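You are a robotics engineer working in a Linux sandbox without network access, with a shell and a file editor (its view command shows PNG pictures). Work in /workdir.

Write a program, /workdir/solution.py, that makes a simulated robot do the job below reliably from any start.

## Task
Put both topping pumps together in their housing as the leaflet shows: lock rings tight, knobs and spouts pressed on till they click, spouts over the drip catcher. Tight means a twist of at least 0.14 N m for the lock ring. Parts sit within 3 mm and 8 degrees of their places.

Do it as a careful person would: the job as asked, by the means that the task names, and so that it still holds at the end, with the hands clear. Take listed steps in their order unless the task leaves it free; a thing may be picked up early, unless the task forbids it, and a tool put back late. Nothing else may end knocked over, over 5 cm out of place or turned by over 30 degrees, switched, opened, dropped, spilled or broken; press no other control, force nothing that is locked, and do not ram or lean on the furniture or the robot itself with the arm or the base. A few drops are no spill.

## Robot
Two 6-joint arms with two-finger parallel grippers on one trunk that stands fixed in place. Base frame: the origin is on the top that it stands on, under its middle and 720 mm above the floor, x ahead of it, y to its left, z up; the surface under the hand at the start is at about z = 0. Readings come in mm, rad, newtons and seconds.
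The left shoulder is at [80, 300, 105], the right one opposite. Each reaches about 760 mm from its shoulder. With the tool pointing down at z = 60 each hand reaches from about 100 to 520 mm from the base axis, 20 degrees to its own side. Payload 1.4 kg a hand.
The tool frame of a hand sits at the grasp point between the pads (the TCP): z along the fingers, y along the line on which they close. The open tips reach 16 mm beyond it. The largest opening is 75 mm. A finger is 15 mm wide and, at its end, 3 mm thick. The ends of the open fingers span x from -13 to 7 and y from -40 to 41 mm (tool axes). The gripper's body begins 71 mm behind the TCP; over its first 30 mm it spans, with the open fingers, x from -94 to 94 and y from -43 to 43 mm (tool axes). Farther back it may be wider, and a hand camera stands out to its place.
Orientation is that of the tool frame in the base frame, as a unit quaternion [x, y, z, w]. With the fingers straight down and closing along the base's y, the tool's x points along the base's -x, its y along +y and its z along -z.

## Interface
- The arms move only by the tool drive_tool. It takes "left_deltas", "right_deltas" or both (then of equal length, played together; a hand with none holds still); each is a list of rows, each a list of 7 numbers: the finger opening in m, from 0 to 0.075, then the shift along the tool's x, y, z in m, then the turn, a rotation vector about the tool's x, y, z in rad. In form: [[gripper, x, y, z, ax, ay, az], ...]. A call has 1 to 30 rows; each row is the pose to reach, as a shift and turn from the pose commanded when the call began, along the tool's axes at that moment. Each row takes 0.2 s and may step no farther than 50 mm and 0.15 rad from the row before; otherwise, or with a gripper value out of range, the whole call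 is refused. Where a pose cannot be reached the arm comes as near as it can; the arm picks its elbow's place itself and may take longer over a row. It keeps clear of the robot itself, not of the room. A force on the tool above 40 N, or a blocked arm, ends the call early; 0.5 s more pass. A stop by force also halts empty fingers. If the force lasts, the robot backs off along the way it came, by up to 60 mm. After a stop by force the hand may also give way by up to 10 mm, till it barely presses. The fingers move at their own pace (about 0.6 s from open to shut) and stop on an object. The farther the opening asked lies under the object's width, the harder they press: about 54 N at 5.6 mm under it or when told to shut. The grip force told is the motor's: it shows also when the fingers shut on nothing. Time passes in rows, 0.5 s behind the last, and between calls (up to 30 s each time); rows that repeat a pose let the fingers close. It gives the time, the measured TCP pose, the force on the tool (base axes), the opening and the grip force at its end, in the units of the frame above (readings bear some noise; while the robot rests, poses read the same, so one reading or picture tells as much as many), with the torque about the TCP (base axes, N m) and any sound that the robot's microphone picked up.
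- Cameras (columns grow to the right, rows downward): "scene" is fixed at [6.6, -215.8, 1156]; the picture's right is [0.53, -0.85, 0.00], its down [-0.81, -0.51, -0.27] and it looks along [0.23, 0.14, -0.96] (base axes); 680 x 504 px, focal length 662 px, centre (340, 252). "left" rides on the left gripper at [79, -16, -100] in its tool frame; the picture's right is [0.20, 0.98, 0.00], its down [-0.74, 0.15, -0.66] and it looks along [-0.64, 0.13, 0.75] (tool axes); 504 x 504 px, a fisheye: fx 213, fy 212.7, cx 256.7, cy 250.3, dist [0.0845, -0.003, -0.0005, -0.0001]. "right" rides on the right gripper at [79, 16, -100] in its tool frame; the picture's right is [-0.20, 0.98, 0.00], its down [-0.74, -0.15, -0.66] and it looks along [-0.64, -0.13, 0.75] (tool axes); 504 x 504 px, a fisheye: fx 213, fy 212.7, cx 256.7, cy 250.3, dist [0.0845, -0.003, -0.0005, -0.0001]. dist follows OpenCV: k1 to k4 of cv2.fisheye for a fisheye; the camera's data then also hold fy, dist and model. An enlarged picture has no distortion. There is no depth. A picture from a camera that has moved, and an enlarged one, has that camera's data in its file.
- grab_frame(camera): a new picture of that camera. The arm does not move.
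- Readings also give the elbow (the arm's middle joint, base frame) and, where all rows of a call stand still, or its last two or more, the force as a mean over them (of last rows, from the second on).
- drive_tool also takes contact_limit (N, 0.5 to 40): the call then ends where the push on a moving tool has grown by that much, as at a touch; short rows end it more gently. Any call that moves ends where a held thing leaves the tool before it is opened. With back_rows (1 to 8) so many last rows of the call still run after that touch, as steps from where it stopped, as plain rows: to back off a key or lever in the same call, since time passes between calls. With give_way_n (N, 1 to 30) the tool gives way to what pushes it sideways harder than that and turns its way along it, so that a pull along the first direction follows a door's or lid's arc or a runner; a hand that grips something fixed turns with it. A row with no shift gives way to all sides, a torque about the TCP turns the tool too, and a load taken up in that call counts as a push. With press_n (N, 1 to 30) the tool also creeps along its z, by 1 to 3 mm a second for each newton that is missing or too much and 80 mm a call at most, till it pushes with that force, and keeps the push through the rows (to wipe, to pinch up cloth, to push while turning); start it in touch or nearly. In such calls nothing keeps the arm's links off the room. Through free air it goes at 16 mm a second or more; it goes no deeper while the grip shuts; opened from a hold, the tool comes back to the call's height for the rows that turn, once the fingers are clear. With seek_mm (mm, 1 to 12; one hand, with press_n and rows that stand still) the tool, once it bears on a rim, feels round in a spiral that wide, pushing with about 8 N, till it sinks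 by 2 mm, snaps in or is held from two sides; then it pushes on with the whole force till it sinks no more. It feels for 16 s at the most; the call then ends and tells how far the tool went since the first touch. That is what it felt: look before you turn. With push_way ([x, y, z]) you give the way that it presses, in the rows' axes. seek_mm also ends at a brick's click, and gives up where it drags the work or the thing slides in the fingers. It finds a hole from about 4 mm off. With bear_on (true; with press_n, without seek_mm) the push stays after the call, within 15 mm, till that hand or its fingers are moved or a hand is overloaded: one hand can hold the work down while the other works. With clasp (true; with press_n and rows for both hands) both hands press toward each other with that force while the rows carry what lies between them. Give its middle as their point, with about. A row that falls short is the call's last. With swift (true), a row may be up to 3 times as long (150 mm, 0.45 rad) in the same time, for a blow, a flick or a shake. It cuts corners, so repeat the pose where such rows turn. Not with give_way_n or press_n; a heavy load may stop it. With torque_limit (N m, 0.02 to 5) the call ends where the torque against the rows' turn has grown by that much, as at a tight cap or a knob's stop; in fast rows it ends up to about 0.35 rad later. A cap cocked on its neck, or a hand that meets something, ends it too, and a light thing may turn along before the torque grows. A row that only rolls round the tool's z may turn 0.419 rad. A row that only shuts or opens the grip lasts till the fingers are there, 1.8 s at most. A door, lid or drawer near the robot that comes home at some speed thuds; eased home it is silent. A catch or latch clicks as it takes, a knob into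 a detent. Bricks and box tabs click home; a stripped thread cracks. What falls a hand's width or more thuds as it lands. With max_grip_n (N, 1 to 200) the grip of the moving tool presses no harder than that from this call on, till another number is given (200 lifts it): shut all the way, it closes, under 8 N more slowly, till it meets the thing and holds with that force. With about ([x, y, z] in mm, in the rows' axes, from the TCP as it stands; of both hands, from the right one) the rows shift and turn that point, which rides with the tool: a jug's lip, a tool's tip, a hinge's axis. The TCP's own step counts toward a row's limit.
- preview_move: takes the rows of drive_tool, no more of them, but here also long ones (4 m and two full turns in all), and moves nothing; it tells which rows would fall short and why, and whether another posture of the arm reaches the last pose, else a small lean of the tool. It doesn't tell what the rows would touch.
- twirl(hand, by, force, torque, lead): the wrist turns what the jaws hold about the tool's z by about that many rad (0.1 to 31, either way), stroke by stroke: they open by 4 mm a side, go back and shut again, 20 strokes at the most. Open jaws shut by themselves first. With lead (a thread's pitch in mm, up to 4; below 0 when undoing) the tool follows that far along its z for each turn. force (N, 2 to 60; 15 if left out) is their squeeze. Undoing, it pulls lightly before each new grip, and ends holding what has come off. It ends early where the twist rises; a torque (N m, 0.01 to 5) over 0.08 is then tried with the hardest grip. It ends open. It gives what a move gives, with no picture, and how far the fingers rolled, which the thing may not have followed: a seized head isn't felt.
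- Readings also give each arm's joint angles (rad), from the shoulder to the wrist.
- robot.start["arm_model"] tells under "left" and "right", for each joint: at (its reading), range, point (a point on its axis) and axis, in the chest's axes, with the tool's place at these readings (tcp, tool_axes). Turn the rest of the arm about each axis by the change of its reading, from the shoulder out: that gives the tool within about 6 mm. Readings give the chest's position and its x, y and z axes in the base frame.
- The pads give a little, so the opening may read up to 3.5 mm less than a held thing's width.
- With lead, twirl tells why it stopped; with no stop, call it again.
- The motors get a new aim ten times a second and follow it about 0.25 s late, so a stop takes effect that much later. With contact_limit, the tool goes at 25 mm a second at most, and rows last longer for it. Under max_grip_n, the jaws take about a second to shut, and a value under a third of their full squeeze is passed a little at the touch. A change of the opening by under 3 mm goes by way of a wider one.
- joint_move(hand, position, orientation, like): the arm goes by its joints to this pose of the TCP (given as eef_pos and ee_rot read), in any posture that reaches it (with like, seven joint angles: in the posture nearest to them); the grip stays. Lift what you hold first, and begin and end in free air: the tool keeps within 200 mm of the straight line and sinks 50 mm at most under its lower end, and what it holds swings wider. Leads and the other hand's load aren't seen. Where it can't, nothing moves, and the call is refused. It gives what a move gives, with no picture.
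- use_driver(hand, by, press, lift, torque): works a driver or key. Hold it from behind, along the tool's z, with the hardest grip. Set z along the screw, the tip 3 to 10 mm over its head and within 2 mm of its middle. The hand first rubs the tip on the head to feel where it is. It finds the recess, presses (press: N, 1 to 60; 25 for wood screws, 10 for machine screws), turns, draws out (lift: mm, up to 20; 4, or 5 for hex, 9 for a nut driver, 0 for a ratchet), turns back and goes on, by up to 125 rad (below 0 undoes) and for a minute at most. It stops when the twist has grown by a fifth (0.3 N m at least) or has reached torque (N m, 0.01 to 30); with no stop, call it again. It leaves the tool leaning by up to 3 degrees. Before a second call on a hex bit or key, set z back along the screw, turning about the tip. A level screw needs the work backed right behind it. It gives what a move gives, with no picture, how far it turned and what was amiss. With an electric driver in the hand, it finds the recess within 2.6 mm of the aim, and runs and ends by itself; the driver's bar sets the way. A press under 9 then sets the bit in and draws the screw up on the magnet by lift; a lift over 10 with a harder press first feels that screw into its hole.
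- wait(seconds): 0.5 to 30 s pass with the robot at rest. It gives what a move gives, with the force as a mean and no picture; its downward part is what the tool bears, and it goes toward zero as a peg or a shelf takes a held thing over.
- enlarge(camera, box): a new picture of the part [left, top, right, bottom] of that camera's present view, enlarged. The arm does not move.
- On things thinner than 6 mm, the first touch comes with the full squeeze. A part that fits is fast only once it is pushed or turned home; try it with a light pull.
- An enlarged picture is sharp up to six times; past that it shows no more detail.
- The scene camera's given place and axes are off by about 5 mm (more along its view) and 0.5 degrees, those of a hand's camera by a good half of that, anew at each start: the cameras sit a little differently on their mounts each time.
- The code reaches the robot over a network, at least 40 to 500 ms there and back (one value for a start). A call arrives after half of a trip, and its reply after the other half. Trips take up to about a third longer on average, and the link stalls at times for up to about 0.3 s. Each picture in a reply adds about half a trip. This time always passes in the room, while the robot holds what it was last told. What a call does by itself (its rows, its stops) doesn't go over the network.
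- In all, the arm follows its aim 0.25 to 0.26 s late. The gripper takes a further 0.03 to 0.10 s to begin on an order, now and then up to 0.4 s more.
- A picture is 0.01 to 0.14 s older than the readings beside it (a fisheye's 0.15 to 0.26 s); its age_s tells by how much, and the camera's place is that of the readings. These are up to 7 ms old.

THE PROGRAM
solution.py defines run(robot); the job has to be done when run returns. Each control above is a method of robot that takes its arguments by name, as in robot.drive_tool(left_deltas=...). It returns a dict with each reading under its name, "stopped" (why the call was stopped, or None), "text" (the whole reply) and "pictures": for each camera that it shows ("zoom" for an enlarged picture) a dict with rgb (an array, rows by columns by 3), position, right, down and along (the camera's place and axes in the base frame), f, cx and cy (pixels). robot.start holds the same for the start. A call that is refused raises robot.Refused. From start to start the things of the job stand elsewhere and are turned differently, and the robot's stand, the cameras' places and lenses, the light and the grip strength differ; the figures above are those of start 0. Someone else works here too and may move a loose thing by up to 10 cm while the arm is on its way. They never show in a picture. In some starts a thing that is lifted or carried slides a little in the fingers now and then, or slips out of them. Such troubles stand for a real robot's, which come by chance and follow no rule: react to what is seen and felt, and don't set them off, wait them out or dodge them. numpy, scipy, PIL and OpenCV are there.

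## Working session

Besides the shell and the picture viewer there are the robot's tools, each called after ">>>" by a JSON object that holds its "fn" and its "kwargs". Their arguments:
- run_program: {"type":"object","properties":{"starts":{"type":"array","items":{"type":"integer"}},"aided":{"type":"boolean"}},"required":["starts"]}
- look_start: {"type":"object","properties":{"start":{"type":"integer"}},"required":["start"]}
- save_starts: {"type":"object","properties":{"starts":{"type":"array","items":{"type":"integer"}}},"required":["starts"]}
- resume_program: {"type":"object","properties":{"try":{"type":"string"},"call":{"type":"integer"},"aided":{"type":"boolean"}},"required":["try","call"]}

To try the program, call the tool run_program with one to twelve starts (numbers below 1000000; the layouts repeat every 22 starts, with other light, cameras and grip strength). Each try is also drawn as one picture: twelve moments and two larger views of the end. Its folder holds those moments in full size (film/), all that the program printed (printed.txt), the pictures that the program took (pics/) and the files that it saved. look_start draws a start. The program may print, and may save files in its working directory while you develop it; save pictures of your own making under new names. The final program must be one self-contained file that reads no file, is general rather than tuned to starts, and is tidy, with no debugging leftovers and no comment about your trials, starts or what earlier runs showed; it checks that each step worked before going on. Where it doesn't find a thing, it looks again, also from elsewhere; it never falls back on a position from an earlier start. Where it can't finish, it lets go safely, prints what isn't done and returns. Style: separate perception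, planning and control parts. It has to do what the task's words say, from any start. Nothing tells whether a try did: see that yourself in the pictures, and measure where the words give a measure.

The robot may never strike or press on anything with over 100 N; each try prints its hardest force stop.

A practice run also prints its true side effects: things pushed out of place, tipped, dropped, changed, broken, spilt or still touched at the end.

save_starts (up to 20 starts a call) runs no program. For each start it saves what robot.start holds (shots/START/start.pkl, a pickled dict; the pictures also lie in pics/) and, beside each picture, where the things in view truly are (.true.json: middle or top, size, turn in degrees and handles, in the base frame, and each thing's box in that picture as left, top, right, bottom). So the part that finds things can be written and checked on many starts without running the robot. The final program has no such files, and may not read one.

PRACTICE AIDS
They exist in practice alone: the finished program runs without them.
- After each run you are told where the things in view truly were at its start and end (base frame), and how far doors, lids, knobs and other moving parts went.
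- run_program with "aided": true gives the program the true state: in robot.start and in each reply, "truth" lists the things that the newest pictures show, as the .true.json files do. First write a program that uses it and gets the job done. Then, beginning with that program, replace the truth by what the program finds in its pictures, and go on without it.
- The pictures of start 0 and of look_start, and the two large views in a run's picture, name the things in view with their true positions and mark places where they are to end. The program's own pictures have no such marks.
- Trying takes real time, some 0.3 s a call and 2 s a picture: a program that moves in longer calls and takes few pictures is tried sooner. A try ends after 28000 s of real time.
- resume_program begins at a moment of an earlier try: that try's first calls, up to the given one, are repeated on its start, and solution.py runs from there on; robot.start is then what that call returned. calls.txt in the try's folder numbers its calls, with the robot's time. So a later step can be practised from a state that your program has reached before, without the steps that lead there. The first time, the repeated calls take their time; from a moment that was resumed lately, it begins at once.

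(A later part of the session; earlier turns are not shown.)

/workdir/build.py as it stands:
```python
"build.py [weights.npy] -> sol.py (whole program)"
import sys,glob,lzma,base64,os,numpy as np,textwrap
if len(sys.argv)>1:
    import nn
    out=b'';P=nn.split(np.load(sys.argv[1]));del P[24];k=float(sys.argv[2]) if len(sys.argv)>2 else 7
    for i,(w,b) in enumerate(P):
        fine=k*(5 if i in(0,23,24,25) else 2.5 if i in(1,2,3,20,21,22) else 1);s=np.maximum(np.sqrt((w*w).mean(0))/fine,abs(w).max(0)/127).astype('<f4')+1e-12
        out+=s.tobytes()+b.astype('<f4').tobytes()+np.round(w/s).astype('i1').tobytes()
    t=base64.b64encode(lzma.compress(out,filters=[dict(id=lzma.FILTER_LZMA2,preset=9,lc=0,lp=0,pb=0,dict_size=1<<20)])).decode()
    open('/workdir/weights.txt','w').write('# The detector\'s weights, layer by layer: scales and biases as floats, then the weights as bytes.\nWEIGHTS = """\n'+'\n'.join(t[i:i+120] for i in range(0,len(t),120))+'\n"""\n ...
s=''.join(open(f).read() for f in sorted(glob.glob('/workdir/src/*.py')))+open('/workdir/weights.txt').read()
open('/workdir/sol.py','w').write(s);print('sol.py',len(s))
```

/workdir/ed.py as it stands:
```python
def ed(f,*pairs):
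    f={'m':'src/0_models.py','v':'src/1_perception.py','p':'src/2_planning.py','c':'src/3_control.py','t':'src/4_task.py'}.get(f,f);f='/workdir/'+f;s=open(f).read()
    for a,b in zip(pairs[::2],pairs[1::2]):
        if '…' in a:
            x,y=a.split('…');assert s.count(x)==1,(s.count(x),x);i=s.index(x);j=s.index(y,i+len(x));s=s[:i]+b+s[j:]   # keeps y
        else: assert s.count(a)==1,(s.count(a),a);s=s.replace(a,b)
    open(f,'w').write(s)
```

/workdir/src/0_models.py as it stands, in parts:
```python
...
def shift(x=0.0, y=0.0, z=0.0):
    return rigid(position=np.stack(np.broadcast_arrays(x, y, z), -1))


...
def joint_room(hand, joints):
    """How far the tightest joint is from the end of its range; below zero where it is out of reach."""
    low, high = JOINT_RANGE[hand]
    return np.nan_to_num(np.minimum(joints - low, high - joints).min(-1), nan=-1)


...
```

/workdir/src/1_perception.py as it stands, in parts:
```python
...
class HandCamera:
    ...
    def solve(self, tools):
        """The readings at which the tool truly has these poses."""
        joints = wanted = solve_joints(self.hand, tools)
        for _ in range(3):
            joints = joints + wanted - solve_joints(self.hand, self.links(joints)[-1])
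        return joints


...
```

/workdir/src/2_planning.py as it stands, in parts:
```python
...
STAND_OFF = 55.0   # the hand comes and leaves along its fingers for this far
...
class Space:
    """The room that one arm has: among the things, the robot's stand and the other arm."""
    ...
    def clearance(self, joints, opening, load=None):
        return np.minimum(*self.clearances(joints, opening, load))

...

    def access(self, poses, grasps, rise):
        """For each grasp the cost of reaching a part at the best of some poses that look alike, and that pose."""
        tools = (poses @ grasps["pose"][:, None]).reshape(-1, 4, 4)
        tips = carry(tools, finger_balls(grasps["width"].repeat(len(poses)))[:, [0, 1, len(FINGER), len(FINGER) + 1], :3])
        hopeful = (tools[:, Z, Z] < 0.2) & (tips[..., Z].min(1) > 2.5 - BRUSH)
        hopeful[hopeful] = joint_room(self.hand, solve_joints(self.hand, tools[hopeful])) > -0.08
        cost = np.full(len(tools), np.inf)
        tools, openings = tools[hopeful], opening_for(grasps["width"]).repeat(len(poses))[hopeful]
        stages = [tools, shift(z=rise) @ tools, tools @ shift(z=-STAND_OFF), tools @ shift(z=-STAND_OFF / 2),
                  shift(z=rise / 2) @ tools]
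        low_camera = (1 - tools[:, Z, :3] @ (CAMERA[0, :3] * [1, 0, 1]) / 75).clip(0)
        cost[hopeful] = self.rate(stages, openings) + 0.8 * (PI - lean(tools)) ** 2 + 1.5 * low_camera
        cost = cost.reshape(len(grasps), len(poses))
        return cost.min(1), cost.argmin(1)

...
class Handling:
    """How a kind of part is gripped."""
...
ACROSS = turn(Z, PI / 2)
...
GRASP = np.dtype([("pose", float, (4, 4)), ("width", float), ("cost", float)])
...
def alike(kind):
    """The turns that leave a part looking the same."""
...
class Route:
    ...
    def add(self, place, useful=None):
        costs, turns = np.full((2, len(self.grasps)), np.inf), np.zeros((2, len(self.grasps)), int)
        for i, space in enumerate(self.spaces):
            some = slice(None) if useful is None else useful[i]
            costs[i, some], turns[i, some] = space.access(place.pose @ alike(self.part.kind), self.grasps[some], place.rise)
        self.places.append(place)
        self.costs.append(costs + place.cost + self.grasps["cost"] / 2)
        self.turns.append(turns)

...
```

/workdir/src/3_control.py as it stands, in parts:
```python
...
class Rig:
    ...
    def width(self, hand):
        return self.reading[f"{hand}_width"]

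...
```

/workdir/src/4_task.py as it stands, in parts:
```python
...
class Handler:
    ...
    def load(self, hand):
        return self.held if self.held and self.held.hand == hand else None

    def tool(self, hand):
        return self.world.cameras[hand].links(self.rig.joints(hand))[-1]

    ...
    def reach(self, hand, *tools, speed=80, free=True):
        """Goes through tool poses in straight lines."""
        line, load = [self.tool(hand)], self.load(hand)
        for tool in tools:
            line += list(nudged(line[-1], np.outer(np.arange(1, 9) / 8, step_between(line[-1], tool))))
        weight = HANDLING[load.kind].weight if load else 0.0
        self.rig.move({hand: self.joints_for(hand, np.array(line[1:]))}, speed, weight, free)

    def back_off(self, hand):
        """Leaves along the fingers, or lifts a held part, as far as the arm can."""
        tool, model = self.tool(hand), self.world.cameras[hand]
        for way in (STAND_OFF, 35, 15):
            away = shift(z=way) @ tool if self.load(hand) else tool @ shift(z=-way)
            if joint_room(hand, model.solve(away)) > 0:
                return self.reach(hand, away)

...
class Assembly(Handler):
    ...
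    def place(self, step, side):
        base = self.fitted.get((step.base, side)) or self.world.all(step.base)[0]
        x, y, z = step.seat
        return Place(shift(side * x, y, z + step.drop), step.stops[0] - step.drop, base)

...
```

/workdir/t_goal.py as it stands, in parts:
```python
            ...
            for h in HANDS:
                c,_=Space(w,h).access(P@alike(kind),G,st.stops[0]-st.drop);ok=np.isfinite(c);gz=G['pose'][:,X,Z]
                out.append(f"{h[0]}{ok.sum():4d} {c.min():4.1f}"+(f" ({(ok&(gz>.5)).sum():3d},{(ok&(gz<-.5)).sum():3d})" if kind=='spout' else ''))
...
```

```bash
cd /workdir; grep -n "catcher=" models.py | cut -c1-200; cat > e.py <<'E'
from ed import ed
ed('p','''    "catcher": Handling(…}
GRASP''','''    "catcher": Handling([(shift(x, y, 12) @ ACROSS, 39 - 2.5 * (abs(x) > 70), abs(x) / 70)
                         for x in (-72, -37, 0, 37, 72) for y in (-13, 0, 13)]
                        + [(shift(x, 0, 12), 52, abs(x) / 70) for x in (-78, -40, 0, 40, 78)]
                        + [(shift(x, y, 13), 2, 0.8 + abs(x) / 50) for x in (-80, -46, -9, 9, 46, 80) for y in (-25, 25)],
                        (8, 11), 50, 1.0),
''','def access(self, poses, grasps, rise):','def access(self, poses, grasps, rise, stand_off):',
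'''tools @ shift(z=-STAND_OFF), tools @ shift(z=-STAND_OFF / 2),
                  shift''','''tools @ shift(z=-stand_off), tools @ shift(z=-stand_off / 2),
                  shift''','''        for i, space in enumerate(self.spaces):
''','''        stand_off = STAND_OFF / (2 if 0 < len(self.places) <= self.goals else 1)
        for i, space in enumerate(self.spaces):
''','''space.access(place.pose @ alike(self.part.kind), self.grasps[some], place.rise)''','''space.access(place.pose @ alike(self.part.kind), self.grasps[some],
                                                          place.rise, stand_off)''')
ed('t','''        tool, model = self.tool(hand), self.world.cameras[hand]
        for way in…    # ---- Looking''','''        tool, ways = self.tool(hand), np.linspace(0, STAND_OFF, 9)
        tools = shift(z=ways) @ tool if self.load(hand) else tool @ shift(z=-ways)
        joints = self.world.cameras[hand].solve(tools)
        joints = joints[:1 + np.cumprod(joint_room(hand, joints[1:]) > 0).sum()]
        gaps = Space(self.world, hand).clearance(joints, self.rig.width(hand), self.load(hand))
        gaps = gaps[np.cumprod(gaps > min(0, gaps[0]) - 2) > 0]
        if farthest := np.argmax(gaps.clip(None, 12) + 0.1 * np.arange(len(gaps))):
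            self.reach(hand, tools[farthest])

''')
ed('t_goal.py','st.stops[0]-st.drop)','st.stops[0]-st.drop,27)')
E
python3 e.py; python3 build.py ema.npy;  python3 t_goal.py catcher | cut -c1-70; cat label.log
```

```text
36: catcher=dict(x=90,y=26,h=19,t=2,r=4,bx=89,by=25,pitch=19,rz=18),
sol.py 492266
catcher 579
(303, -25, -90)    l   5  1.8 | r   5  2.1
(303, -125, -90)   l   5  1.4 | r   8  0.9
(303, 175, -90)    l   9  0.7 | r   5  1.4
(253, -175, -90)   l   2  1.3 | r   9  0.7
(325, -212, -94)   l   3  1.8 | r   9  0.7
(305, -206, 89)    l   0  inf | r  12  0.6
(303, -225, -90)   l   2  1.4 | r   9  0.6
(287, 184, 93)     l  12  0.6 | r   0  inf
(319, -223, -10)   l   0  inf | r   5  1.2
(322, 75, -90)     l   5  1.7 | r   5  1.8
(179, -133, -88)   l   0  inf | r   1  1.9
(306, -66, -96)    l   2  2.5 | r   9  1.8
(298, 70, 171)     l   5  1.3 | r   0  inf
(382, 55, -89)     l   2  2.3 | r   0  inf
(389, -39, 87)     l   0  inf | r   0  inf
(388, -228, 7)     l   0  inf | r   3  1.4
(303, 25, -90)     l   5  2.1 | r   5  1.8
Traceback (most recent call last):
  File "/workdir/label.py", line 53, in <module>
    raw=pic(run,C[v['call']]);v['ok'],v['stray']=check(v,C[v['call']][3].get('truth') or []);seen=sol.placed(sol.View(0,'',raw,det,None,None).seen,v['pose']);v['fit']=0
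                                                                                                             ~~~~~~~~^^^^^^^^^^^^^^^^^^^^^^^^
  File "/workdir/sol.py", line 434, in __init__
    round_picture = unstretched(picture)
  File "/workdir/sol.py", line 415, in unstretched
    height, width = picture["rgb"].shape[:2]
                    ^^^^^^^^^^^^^^^^^^^^
AttributeError: 'NoneType' object has no attribute 'shape'
```

```bash
cd /workdir; tail -3 train3.log; cat ctl.txt; ls; ls runs | tail -20; wc -l src/*
```

```text
6903s it 22483 heat 2.417 err 1.181 scale 0.170 aux 1.882 gn 166.9 w 241
7203s it 23562 heat 2.390 err 1.173 scale 0.168 aux 1.869 gn 162.5 w 244
7504s it 24553 heat 2.378 err 1.171 scale 0.167 aux 1.864 gn 163.5 w 250
0.1 1
__pycache__
assets
bg.py
build.py
cfg.json
ctl.txt
data
dev.py
e.py
ed.py
ema.npy
evalnet.py
exp_cal.py
fitshape.py
geo_pics.py
glenv.sh
glr.py
guard_all.pkl
guard_rows.pkl
harness.py
kin.py
kps.py
label.log
label.py
layouts.py
lg.py
mkassets.py
mksurvey.py
models.py
mont.py
moved.py
nn.py
nn_old.py
par.json
pics
rect.py
rl.py
runs
shots
showval.py
sol.py
sol_a.py
solution.py
src
start0
stub.py
synth.py
t_cal.py
t_cal2.py
t_g2.py
t_g3.py
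t_g4.py
t_g5.py
t_g6.py
t_g7.py
t_goal.py
t_guard.py
t_k.py
t_path.py
t_plan.py
t_servo.py
t_tmp.py
ta.log
tb.log
train.py
train1.log
train2.log
train3.log
train_old.py
w1.npy
w1_old.npy
w2.npy
w2_start.npy
w3.npy
w3_start.npy
weights.txt
x_guard.py
x_ring.py
011_start1
011_start3
011_start4
012_start10
012_start3
012_start6
012_start9
013_start10
013_start3
013_start6
013_start9
014_start10
015_start0
015_start1
015_start10
015_start3
016_start53
016_start55
016_start58
016_start64
   301 src/0_models.py
   624 src/1_perception.py
   461 src/2_planning.py
   119 src/3_control.py
   469 src/4_task.py
  1974 total
```

```bash
cd /workdir; cat src/0_models.py
```

```text
"""Puts two topping pumps together in their housing.

The file has five parts:
  MODELS      rigid motions, the arms' kinematics and the shapes of the things
  PERCEPTION  a small network finds marks (corners, tips, mouths) in each picture; one adjustment over
              all pictures places the things and calibrates the cameras and the arms
  PLANNING    grasps, set-downs for a new grip, and paths that keep clear of everything
  CONTROL     the calls to the robot
  TASK        the leaflet's steps, each one checked before the next
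The network's weights stand at the end. Lengths are in mm and angles in rad.
"""
import base64
import heapq
import lzma
from dataclasses import dataclass, field, replace
from functools import cache

import cv2
import numpy as np
from scipy.linalg import block_diag
from scipy.spatial.transform import Rotation

# ======================================================================================================
# MODELS
# ======================================================================================================

inv, norm, PI = np.linalg.inv, np.linalg.norm, np.pi
X, Y, Z = 0, 1, 2
UP = np.array([0.0, 0.0, 1.0])


def unit(v):
    return v / (norm(v, axis=-1, keepdims=True) + 1e-12)


def rigid(rotation=np.eye(3), position=(0, 0, 0)):
    """A 4 x 4 pose, or a stack of them."""
    rotation, position = np.asarray(rotation), np.asarray(position)
    pose = np.zeros(np.broadcast_shapes(rotation.shape[:-2], position.shape[:-1]) + (4, 4))
    pose[..., :3, :3], pose[..., :3, 3], pose[..., 3, 3] = rotation, position, 1
    return pose


def shift(x=0.0, y=0.0, z=0.0):
    return rigid(position=np.stack(np.broadcast_arrays(x, y, z), -1))


def turn(axis, angle):
    pose = rigid(position=np.zeros(np.shape(angle) + (3,)))
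    i, j = (axis + 1) % 3, (axis + 2) % 3
    pose[..., i, i] = pose[..., j, j] = np.cos(angle)
    pose[..., j, i], pose[..., i, j] = np.sin(angle), -np.sin(angle)
    return pose


def to_pose(step):
    """The pose for a shift and a rotation vector, six numbers in all."""
    return rigid(Rotation.from_rotvec(step[..., 3:]).as_matrix(), step[..., :3])


def to_step(pose):
    return np.concatenate([pose[..., :3, 3], Rotation.from_matrix(pose[..., :3, :3]).as_rotvec()], -1)


def nudged(pose, step):
    """The pose after a step in base axes, turning about its own origin."""
    return rigid(to_pose(step)[..., :3, :3] @ pose[:3, :3], pose[:3, 3] + step[..., :3])


def step_between(start, end):
    """The step for which nudged(start, step) is end."""
    return to_step(rigid(end[..., :3, :3] @ start[:3, :3].T, end[..., :3, 3] - start[:3, 3]))


def close_to(pose, other, distance, angle):
    step = step_between(pose, other)
    return norm(step[:3]) < distance and norm(step[3:]) < angle


def carry(pose, points):
    """Points (n x 3) taken through a pose, or through each of a stack."""
    return points @ np.swapaxes(pose[..., :3, :3], -1, -2) + pose[..., None, :3, 3]


def divided(path, parts):
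    """A path with each leg cut into so many parts."""
    return np.vstack([np.linspace(a, b, parts, endpoint=False) for a, b in zip(path, path[1:])] + [path[-1]])


def levelling(direction):
    """The shortest turn that brings a direction upright."""
    axis = np.cross(direction, UP) + [1e-9, 0, 0]
    return to_pose(np.r_[0, 0, 0, axis / norm(axis) * np.arctan2(norm(axis), direction[Z])])


def lean(pose):
    """The angle between a pose's z and the vertical."""
    return np.arccos(np.clip(pose[..., Z, Z], -1, 1))


# ---- The arms

HANDS = ("left", "right")
OTHER = {"left": "right", "right": "left"}
MIRROR = {"left": -1, "right": 1}
SHOULDER = {"left": np.array([60, 300, 105.1]), "right": np.array([60, -300, 105.1])}
LINKS = [(Y, (20, 0, 0)), (Y, (0, 0, 264)), (Y, (-60, 0, 245)), (X, (0, 0, 74)), (Z, (0, 0, 0))]
WRIST_TO_TCP = np.array([44, 0, 166.35])
JOINT_RANGE = {"left": np.array([[-3.02, -1.536, 0.035, -1.536, -1.536, -2.059],
                                 [2.58, 2.059, 3.054, 1.536, 1.536, 2.059]]),
               "right": np.array([[-2.58, -1.536, 0.035, -1.536, -1.536, -2.059],
                                  [3.02, 2.059, 3.054, 1.536, 1.536, 2.059]])}
JOINT_AXES = [Z] + [axis for axis, _ in LINKS]
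JOINT_STIFFNESS = np.array([80, 80, 80, 10, 10, 10]) * 1e3   # N mm per rad
FULL_OPENING = 75.0


def mirrored(hand, joints):
    """Joint angles of the right arm, or their mirror image for the left one."""
    side = MIRROR[hand]
    return np.asarray(joints, float) * [side, 1, 1, 1, side, side]


def link_poses(hand, joints, flaws=np.eye(4)):
    """The poses of the six links and of the tool; flaws tell how each sits amiss on the one before."""
    seats = rigid(position=[SHOULDER[hand], *(offset for _, offset in LINKS), WRIST_TO_TCP]) @ flaws
    poses = [np.eye(4)]
    for i, axis in enumerate(JOINT_AXES):
        poses.append(poses[-1] @ seats[..., i, :, :] @ turn(axis, joints[..., i]))
    return poses[1:] + [poses[-1] @ seats[..., 6, :, :]]


def tool_pose(hand, joints):
    return link_poses(hand, joints)[-1]


def joint_give(hand, joints, force):
    """How far the soft joints give under a force at the TCP."""
    *links, tool = link_poses(hand, joints)
    return np.stack([np.cross(link[..., :3, axis], (tool - link)[..., :3, 3]) @ force
                     for link, axis in zip(links, JOINT_AXES)], -1) / JOINT_STIFFNESS


def solve_joints(hand, tool):
    """Joint angles for tool poses, with the elbow up; NaN beyond reach."""
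    wrist = tool[..., :3, 3] - tool[..., :3, :3] @ WRIST_TO_TCP - SHOULDER[hand]
    swing = np.arctan2(wrist[..., Y], wrist[..., X])
    local = turn(Z, -swing) @ tool
    pitch = np.arctan2(local[..., X, Z], local[..., Z, Z]) % (2 * PI)
    out = np.hypot(wrist[..., X], wrist[..., Y]) - 20 - 74 * np.sin(pitch)
    up = wrist[..., Z] - 74 * np.cos(pitch)
    upper, fore = 264, np.hypot(245, 60)
    with np.errstate(invalid="ignore"):
        bend = np.arccos((out ** 2 + up ** 2 - upper ** 2 - fore ** 2) / (2 * upper * fore))
    shoulder = np.arctan2(out, up) - np.arctan2(fore * np.sin(bend), upper + fore * np.cos(bend))
    elbow = bend + np.arctan2(60, 245)
    return np.stack([swing, shoulder, elbow, pitch - shoulder - elbow, np.arcsin(np.clip(-local[..., Y, Z], -1, 1)),
                     np.arctan2(local[..., Y, X], local[..., Y, Y])], -1)


def joint_room(hand, joints):
    """How far the tightest joint is from the end of its range; below zero where it is out of reach."""
    low, high = JOINT_RANGE[hand]
    return np.nan_to_num(np.minimum(joints - low, high - joints).min(-1), nan=-1)


# ---- The things. Each has its origin at its foot and z up; the front (tray, socket, nozzle) is at -y.

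def block(x0, x1, y0, y1, z0, z1, rounding=0.0):
    """A solid: its middle, its half sizes and the radius of its upright edges."""
    return [(x0 + x1) / 2, (y0 + y1) / 2, (z0 + z1) / 2, abs(x1 - x0) / 2, (y1 - y0) / 2, (z1 - z0) / 2, rounding]


def post(radius, z0, z1, x=0.0, y=0.0):
    return block(x - radius, x + radius, y - radius, y + radius, z0, z1, radius)


def tub(x, y, height, wall):
    """The floor and the walls of an open box."""
    return ([block(-x, x, -y, y, 0, wall, 3.5), block(2 - x, x - 2, y - wall, y, 0, height),
             block(2 - x, x - 2, -y, wall - y, 0, height)]
            + [block(side * x, side * (x - wall), 2 - y, y - 2, 0, height) for side in (-1, 1)])


def solid_distance(points, solids):
    """The distance from each point to the nearest of these solids; below zero inside."""
    solids = solids.astype("f4")[..., None]
    x, y, z = (abs(points[:, i].astype("f4") - solids[:, i]) - solids[:, 3 + i] for i in (X, Y, Z))

    def corner(a, b):
        return np.sqrt(np.maximum(a, 0) ** 2 + np.maximum(b, 0) ** 2) + np.minimum(np.maximum(a, b), 0)

    return corner(corner(x + solids[:, 6], y + solids[:, 6]) - solids[:, 6], z).min(0)


def corners(name, x, ys, z):
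    return [(name, (side * x, y, z)) for side in (-1, 1) for y in ys]


MARKS = ["ball", "spring end", "rod tip", "piston", "ring top", "ring foot", "brown cap", "knob foot", "red cap",
         "stub", "collar", "first bend", "second bend", "nozzle", "neck", "socket", "barrel foot", "lid front",
         "lid back", "jar rim", "jar foot", "catcher corner", "outer corner", "inner corner", "tray corner",
         "brown label", "red label", "board corner", "cup", "ball seat", "spring peg", "plunger seat", "spout seat",
         "spout rest", "step 1", "step 4", "step 7", "step 10", "plan view", "fingertip"]


class Shape:
    """A kind of thing: the marks seen on it, its solids, and the directions that are up when it rests.

    symmetry tells how many turns about z look alike (0: all). A flat thing never leaves the table's plane."""

    def __init__(self, count, marks, solids, rests=((0, 0, 1),), symmetry=1, flat=False):
        self.count, self.symmetry, self.flat = count, symmetry, flat
        self.mark_ids = np.array([MARKS.index(name) for name, _ in marks])
        self.marks = np.array([point for _, point in marks], float)
        self.solids = np.array(solids, float)
        self.rests = unit(np.array(rests, float))
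        around = turn(Z, (np.arange(16) + 0.01) * PI / 8)[:, :2, X]
        self.hull = np.vstack([s[:3] + np.c_[np.sign(around) * (s[3:5] - s[6]) + around * s[6], np.full(16, z)]
                               for s in self.solids for z in (-s[5], s[5])])
        self.middle = (self.hull.min(0) + self.hull.max(0)) / 2
        self.radius = norm(self.hull - self.middle, axis=1).max()

    def nearest_rest(self, pose):
        """The resting direction that is most nearly up at this pose, in base axes."""
        rests = self.rests
        if self.symmetry == 0:
            rests = carry(turn(Z, np.arctan2(pose[Z, Y], pose[Z, X])), rests)
        rests = rests @ pose[:3, :3].T
        return rests[rests[:, Z].argmax()]


def board_shape(side):
    holders = [("cup", -48, 91, 22, 30), ("ball seat", -88, -112, 9, 12), ("spring peg", -34, -112, 8, 24),
               ("plunger seat", 26, -112, 18, 13), ("spout seat", 88, -48, 10, 20), ("spout rest", 88, -110, 13, 43)]
    return Shape(1, corners("board corner", 109, (-139, 139), 7.5) + [(n, (side * x, y, z)) for n, x, y, _, z in holders],
                 [block(-110, 110, -140, 140, 0, 8)] + [post(r, 8, z + 1, side * x, y) for _, x, y, r, z in holders],
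                 flat=True)


def knob_shape(cap):
    return Shape(1, [(cap, (0, 0, 26)), ("knob foot", (0, 0, 0))], [post(9, 0, 12), post(18, 12, 25)],
                 rests=[(0, 0, 1), (1, 0, 0), (0, 0, -1)], symmetry=0)


SHAPES = {
    "housing": Shape(1, corners("outer corner", 100, (-33.7, 99), 82) + corners("inner corner", 82.2, (-24, 88.9), 82)
                     + corners("tray corner", 100, (-99,), 10.7)
                     + [("brown label", (-51.9, -34, 57.1)), ("red label", (51.9, -34, 57.1))],
                     [block(-100, 100, -33.7, 99, 0, 82), block(-100, 100, -99, -33.7, 0, 10.7)], flat=True),
    "left board": board_shape(-1),
    "right board": board_shape(1),
    "leaflet": Shape(1, [("step 1", (-201.4, 76, 236.9)), ("step 4", (201.4, 76, 236.9)), ("step 7", (2, 19.8, 159.6)),
                         ("step 10", (-99.3, -37.2, 81.4)), ("plan view", (103.4, -35.5, 83.7))],
                     [block(-212, 212, -97 + z * 0.728, 100, 0, z + 12) for z in range(0, 265, 12)], flat=True),
    "jar": Shape(2, corners("jar rim", 27.3, (-53.3, 53.3), 100) + corners("jar foot", 27.5, (-53.7, 53.7), 0.5),
                 tub(29, 55, 100, 2.2), rests=[(0, 0, 1), (1, 0, 0), (-1, 0, 0)], symmetry=2),
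    "body": Shape(2, [("neck", (0, 0, 114)), ("socket", (0, -54.3, 102)), ("barrel foot", (0, 0, 0))]
                  + corners("lid front", 31, (-73.1,), 90.5) + corners("lid back", 31, (41,), 90.5),
                  [post(16.7, 0, 114), block(-31, 31, -73.1, 41, 88, 90.5), block(-26, 26, -68, 36, 81, 88),
                   post(9.4, 90, 102, y=-54.3), block(-4.5, 4.5, -59, 0, 37, 81)]),
    "ball": Shape(2, [("ball", (0, 0, 8))], [post(5, 0, 16), post(8, 3, 13)], symmetry=0),
    "spring": Shape(2, [("spring end", (0, 0, 1)), ("spring end", (0, 0, 69))], [post(11.8, 0, 70)],
                    rests=[(0, 0, 1), (1, 0, 0)], symmetry=0),
    "plunger": Shape(2, [("rod tip", (0, 0, 84)), ("piston", (0, 0, 11.8))], [post(12.5, 0, 12), post(5, 12, 84)],
                     rests=[(0, 0, 1), (1, 0, -0.105)], symmetry=0),
    "ring": Shape(2, [("ring top", (0, 0, 17.6)), ("ring foot", (0, 0, 0))], [post(23.5, 0, 17.6)],
                  rests=[(0, 0, 1), (1, 0, 0), (0, 0, -1)], symmetry=0),
    "brown knob": knob_shape("brown cap"),
    "red knob": knob_shape("red cap"),
    "spout": Shape(2, [("stub", (0, 0, 0)), ("collar", (0, 0, 17.6)), ("first bend", (0, 0, 48.3)),
                       ("second bend", (0, -62.1, 48.3)), ("nozzle", (0, -62.1, 29.2))],
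                   [post(4.5, 0, 11), post(8.5, 10.6, 24.6), post(6, 24, 48), block(-6, 6, -63, 1, 42.3, 54.3),
                    post(6, 29.2, 48, y=-62.1)], rests=[(1, 0.01, -0.1), (-1, 0.01, -0.1)]),
    "catcher": Shape(1, corners("catcher corner", 88.3, (-24.3, 24.3), 19), tub(90, 26, 19, 2), symmetry=2),
}


@dataclass(eq=False)
class Thing:
    kind: str
    pose: np.ndarray
    since: int = 0               # the first picture that shows it where it is now
    belief: tuple = None         # (pose, spread): what is known of its place without pictures
    fitted: bool = False         # it has been put into the housing
    hand: str = None             # the hand that holds it
    in_hand: np.ndarray = None   # its pose in that hand's tool frame
    width: float = 0.0           # between the fingers that hold it
    screwed: float = 0.0         # how far a ring has been turned on
    failed_grasps: list = field(default_factory=list)
    stopovers: tuple = ()        # the places where it is planned to get a new grip

    @property
    def shape(self):
        return SHAPES[self.kind]

    @property
    def middle(self):
        return self.pose[:3, :3] @ self.shape.middle + self.pose[:3, 3]
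```

```bash
cd /workdir; cat src/3_control.py
```

```text
# ======================================================================================================
# CONTROL
# ======================================================================================================

class Setback(Exception):
    """A step didn't go as planned; it can be planned anew."""


class Rig:
    """The calls to the robot, in joint angles as they are read."""

    def __init__(self, robot):
        self.robot, self.reading = robot, robot.start
        self.aim = {hand: self.joints(hand) for hand in HANDS}   # what the motors were last told
        self.lag = {hand: np.zeros(6) for hand in HANDS}         # how far a loaded arm stays behind that
        self.opening = dict.fromkeys(HANDS, FULL_OPENING)
        self.sounds = []

    def joints(self, hand):
        return mirrored(hand, np.delete(self.reading[f"{hand}_joint angles"], 2) - [0, 0, 0, 0, PI / 2, 0])

    def width(self, hand):
        return self.reading[f"{hand}_width"]

    def force(self, hand):
        return np.array(self.reading.get(f"{hand}_mean force", self.reading[f"{hand}_ft_force"]))

    def heard(self, *sounds):
        return any(sound in heard for heard in self.sounds for sound in sounds)

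    def mount(self, hand):
        return inv(tool_pose(hand, self.joints(hand))) @ camera_pose(self.robot.start["pictures"][hand])

    def picture(self, camera, box=None):
        reply = self.robot.enlarge(camera=camera, box=box) if box else self.robot.grab_frame(camera=camera)
        return reply["pictures"]["zoom" if box else camera]

    def box_around(self, camera, point, size):
        """The part of a camera's view that shows so many mm around a point in its axes, or None."""
        picture = self.robot.start["pictures"][camera]
        if not in_picture(picture, point, 8):
            return None
        half = np.clip(size / 2 * picture["f"] / norm(point), 42, 125)
        centre = pixels_of(picture, point).clip(half, np.array(picture["rgb"].shape[1::-1]) - half)
        return np.r_[centre - half, centre + half].astype(int).tolist()

    def drive(self, rows, **options):
        """Takes the hands through rows of joint angles. Gives why they were stopped, or None."""
        for at in range(0, len(next(iter(rows.values()))), 30):
            for hand, joints in rows.items():
                steps = to_step(inv(tool_pose(hand, self.aim[hand])) @ tool_pose(hand, joints[at:at + 30]))
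                openings = np.full(len(steps), self.opening[hand])
                options[f"{hand}_deltas"] = np.c_[openings / 1000, steps[:, :3] / 1000, steps[:, 3:]].tolist()
            try:
                self.reading = self.robot.drive_tool(**options)
            except self.robot.Refused as refusal:
                raise Setback(f"a move was refused: {refusal}") from refusal
            stopped = self.reading["stopped"]
            self.sounds.append(str(self.reading.get("heard")))
            for hand, joints in rows.items():
                goal, short = joints[at:at + 30][-1], f"{hand} hand out of reach" in self.reading["text"]
                if short and not close_to(*tool_pose(hand, np.array([goal, self.joints(hand)])), 7, 0.06):
                    stopped = stopped or "the arm fell short"
                self.aim[hand] = self.joints(hand) if stopped else goal
            if stopped:
                return stopped
        return None

    def follow(self, paths, speed, rest=0, **options):
        """Drives along paths of joint angles at so many mm a second on each leg, then rests for some rows."""
        timed = {}
        for hand, path in paths.items():
            fine = divided(np.vstack([self.aim[hand], path]), 10)
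            tools = tool_pose(hand, fine)
            steps = to_step(inv(tools[:-1]) @ tools[1:])
            lengths = np.maximum(norm(steps[:, :3], axis=1), 340 * norm(steps[:, 3:], axis=1))
            timed[hand] = fine, np.r_[0, np.cumsum(lengths.reshape(-1, 10) / np.reshape(speed, (-1, 1)) + 1e-9)]
        count = int(max(times[-1] for _, times in timed.values()) / 0.2) + 2
        share = np.r_[np.arange(0.5, count - 1), count - 1, [count - 1] * rest] / (count - 1)
        return self.drive({hand: np.array([np.interp(share * times[-1], times, angles) for angles in fine.T]).T
                           for hand, (fine, times) in timed.items()}, **options)

    def move(self, paths, speed, weight=0.0, free=True):
        """Moves along paths, making up for a load's weight. Unless free, the hand may end in touch."""
        lift = {hand: joint_give(hand, np.array(path), weight * UP) for hand, path in paths.items()}
        stopped = self.follow({hand: path + lift[hand] + self.lag[hand] for hand, path in paths.items()}, speed, rest=1)
        if stopped:
            raise Setback(stopped)
        for hand in paths if free else ():
            behind = self.aim[hand] - lift[hand][-1] - self.joints(hand)
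            if weight:
                self.lag[hand] += 0.7 * (behind.clip(-0.06, 0.06) - self.lag[hand])
            else:
                self.aim[hand] = self.aim[hand] - 0.7 * behind

    def push(self, hand, joints, force, speed=40, **options):
        """Aims so that the hand, standing at these joint angles, presses straight down with this force."""
        return self.follow({hand: joints + joint_give(hand, joints, -force * UP)}, speed, rest=2, **options)

    def seek(self, hand, down):
        """Feels round for a hole under the held part; down is given in the tool's axes."""
        self.drive({hand: self.aim[hand][None]}, press_n=5, seek_mm=5, push_way=down.tolist())
        self.aim[hand] = self.joints(hand)

    def grip(self, hand, squeeze):
        self.opening[hand] = 0.0
        self.drive({hand: self.aim[hand][None]}, max_grip_n=squeeze)
        return self.width(hand)

    def relax(self, hand):
        """Stops pressing, so that the hand won't spring when it lets go."""
        self.lag[hand] = np.zeros(6)
        self.follow({hand: self.joints(hand)}, 80)

    def open(self, hand, opening):
        self.opening[hand], self.lag[hand] = float(opening), np.zeros(6)
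        self.drive({hand: self.aim[hand][None]})
```

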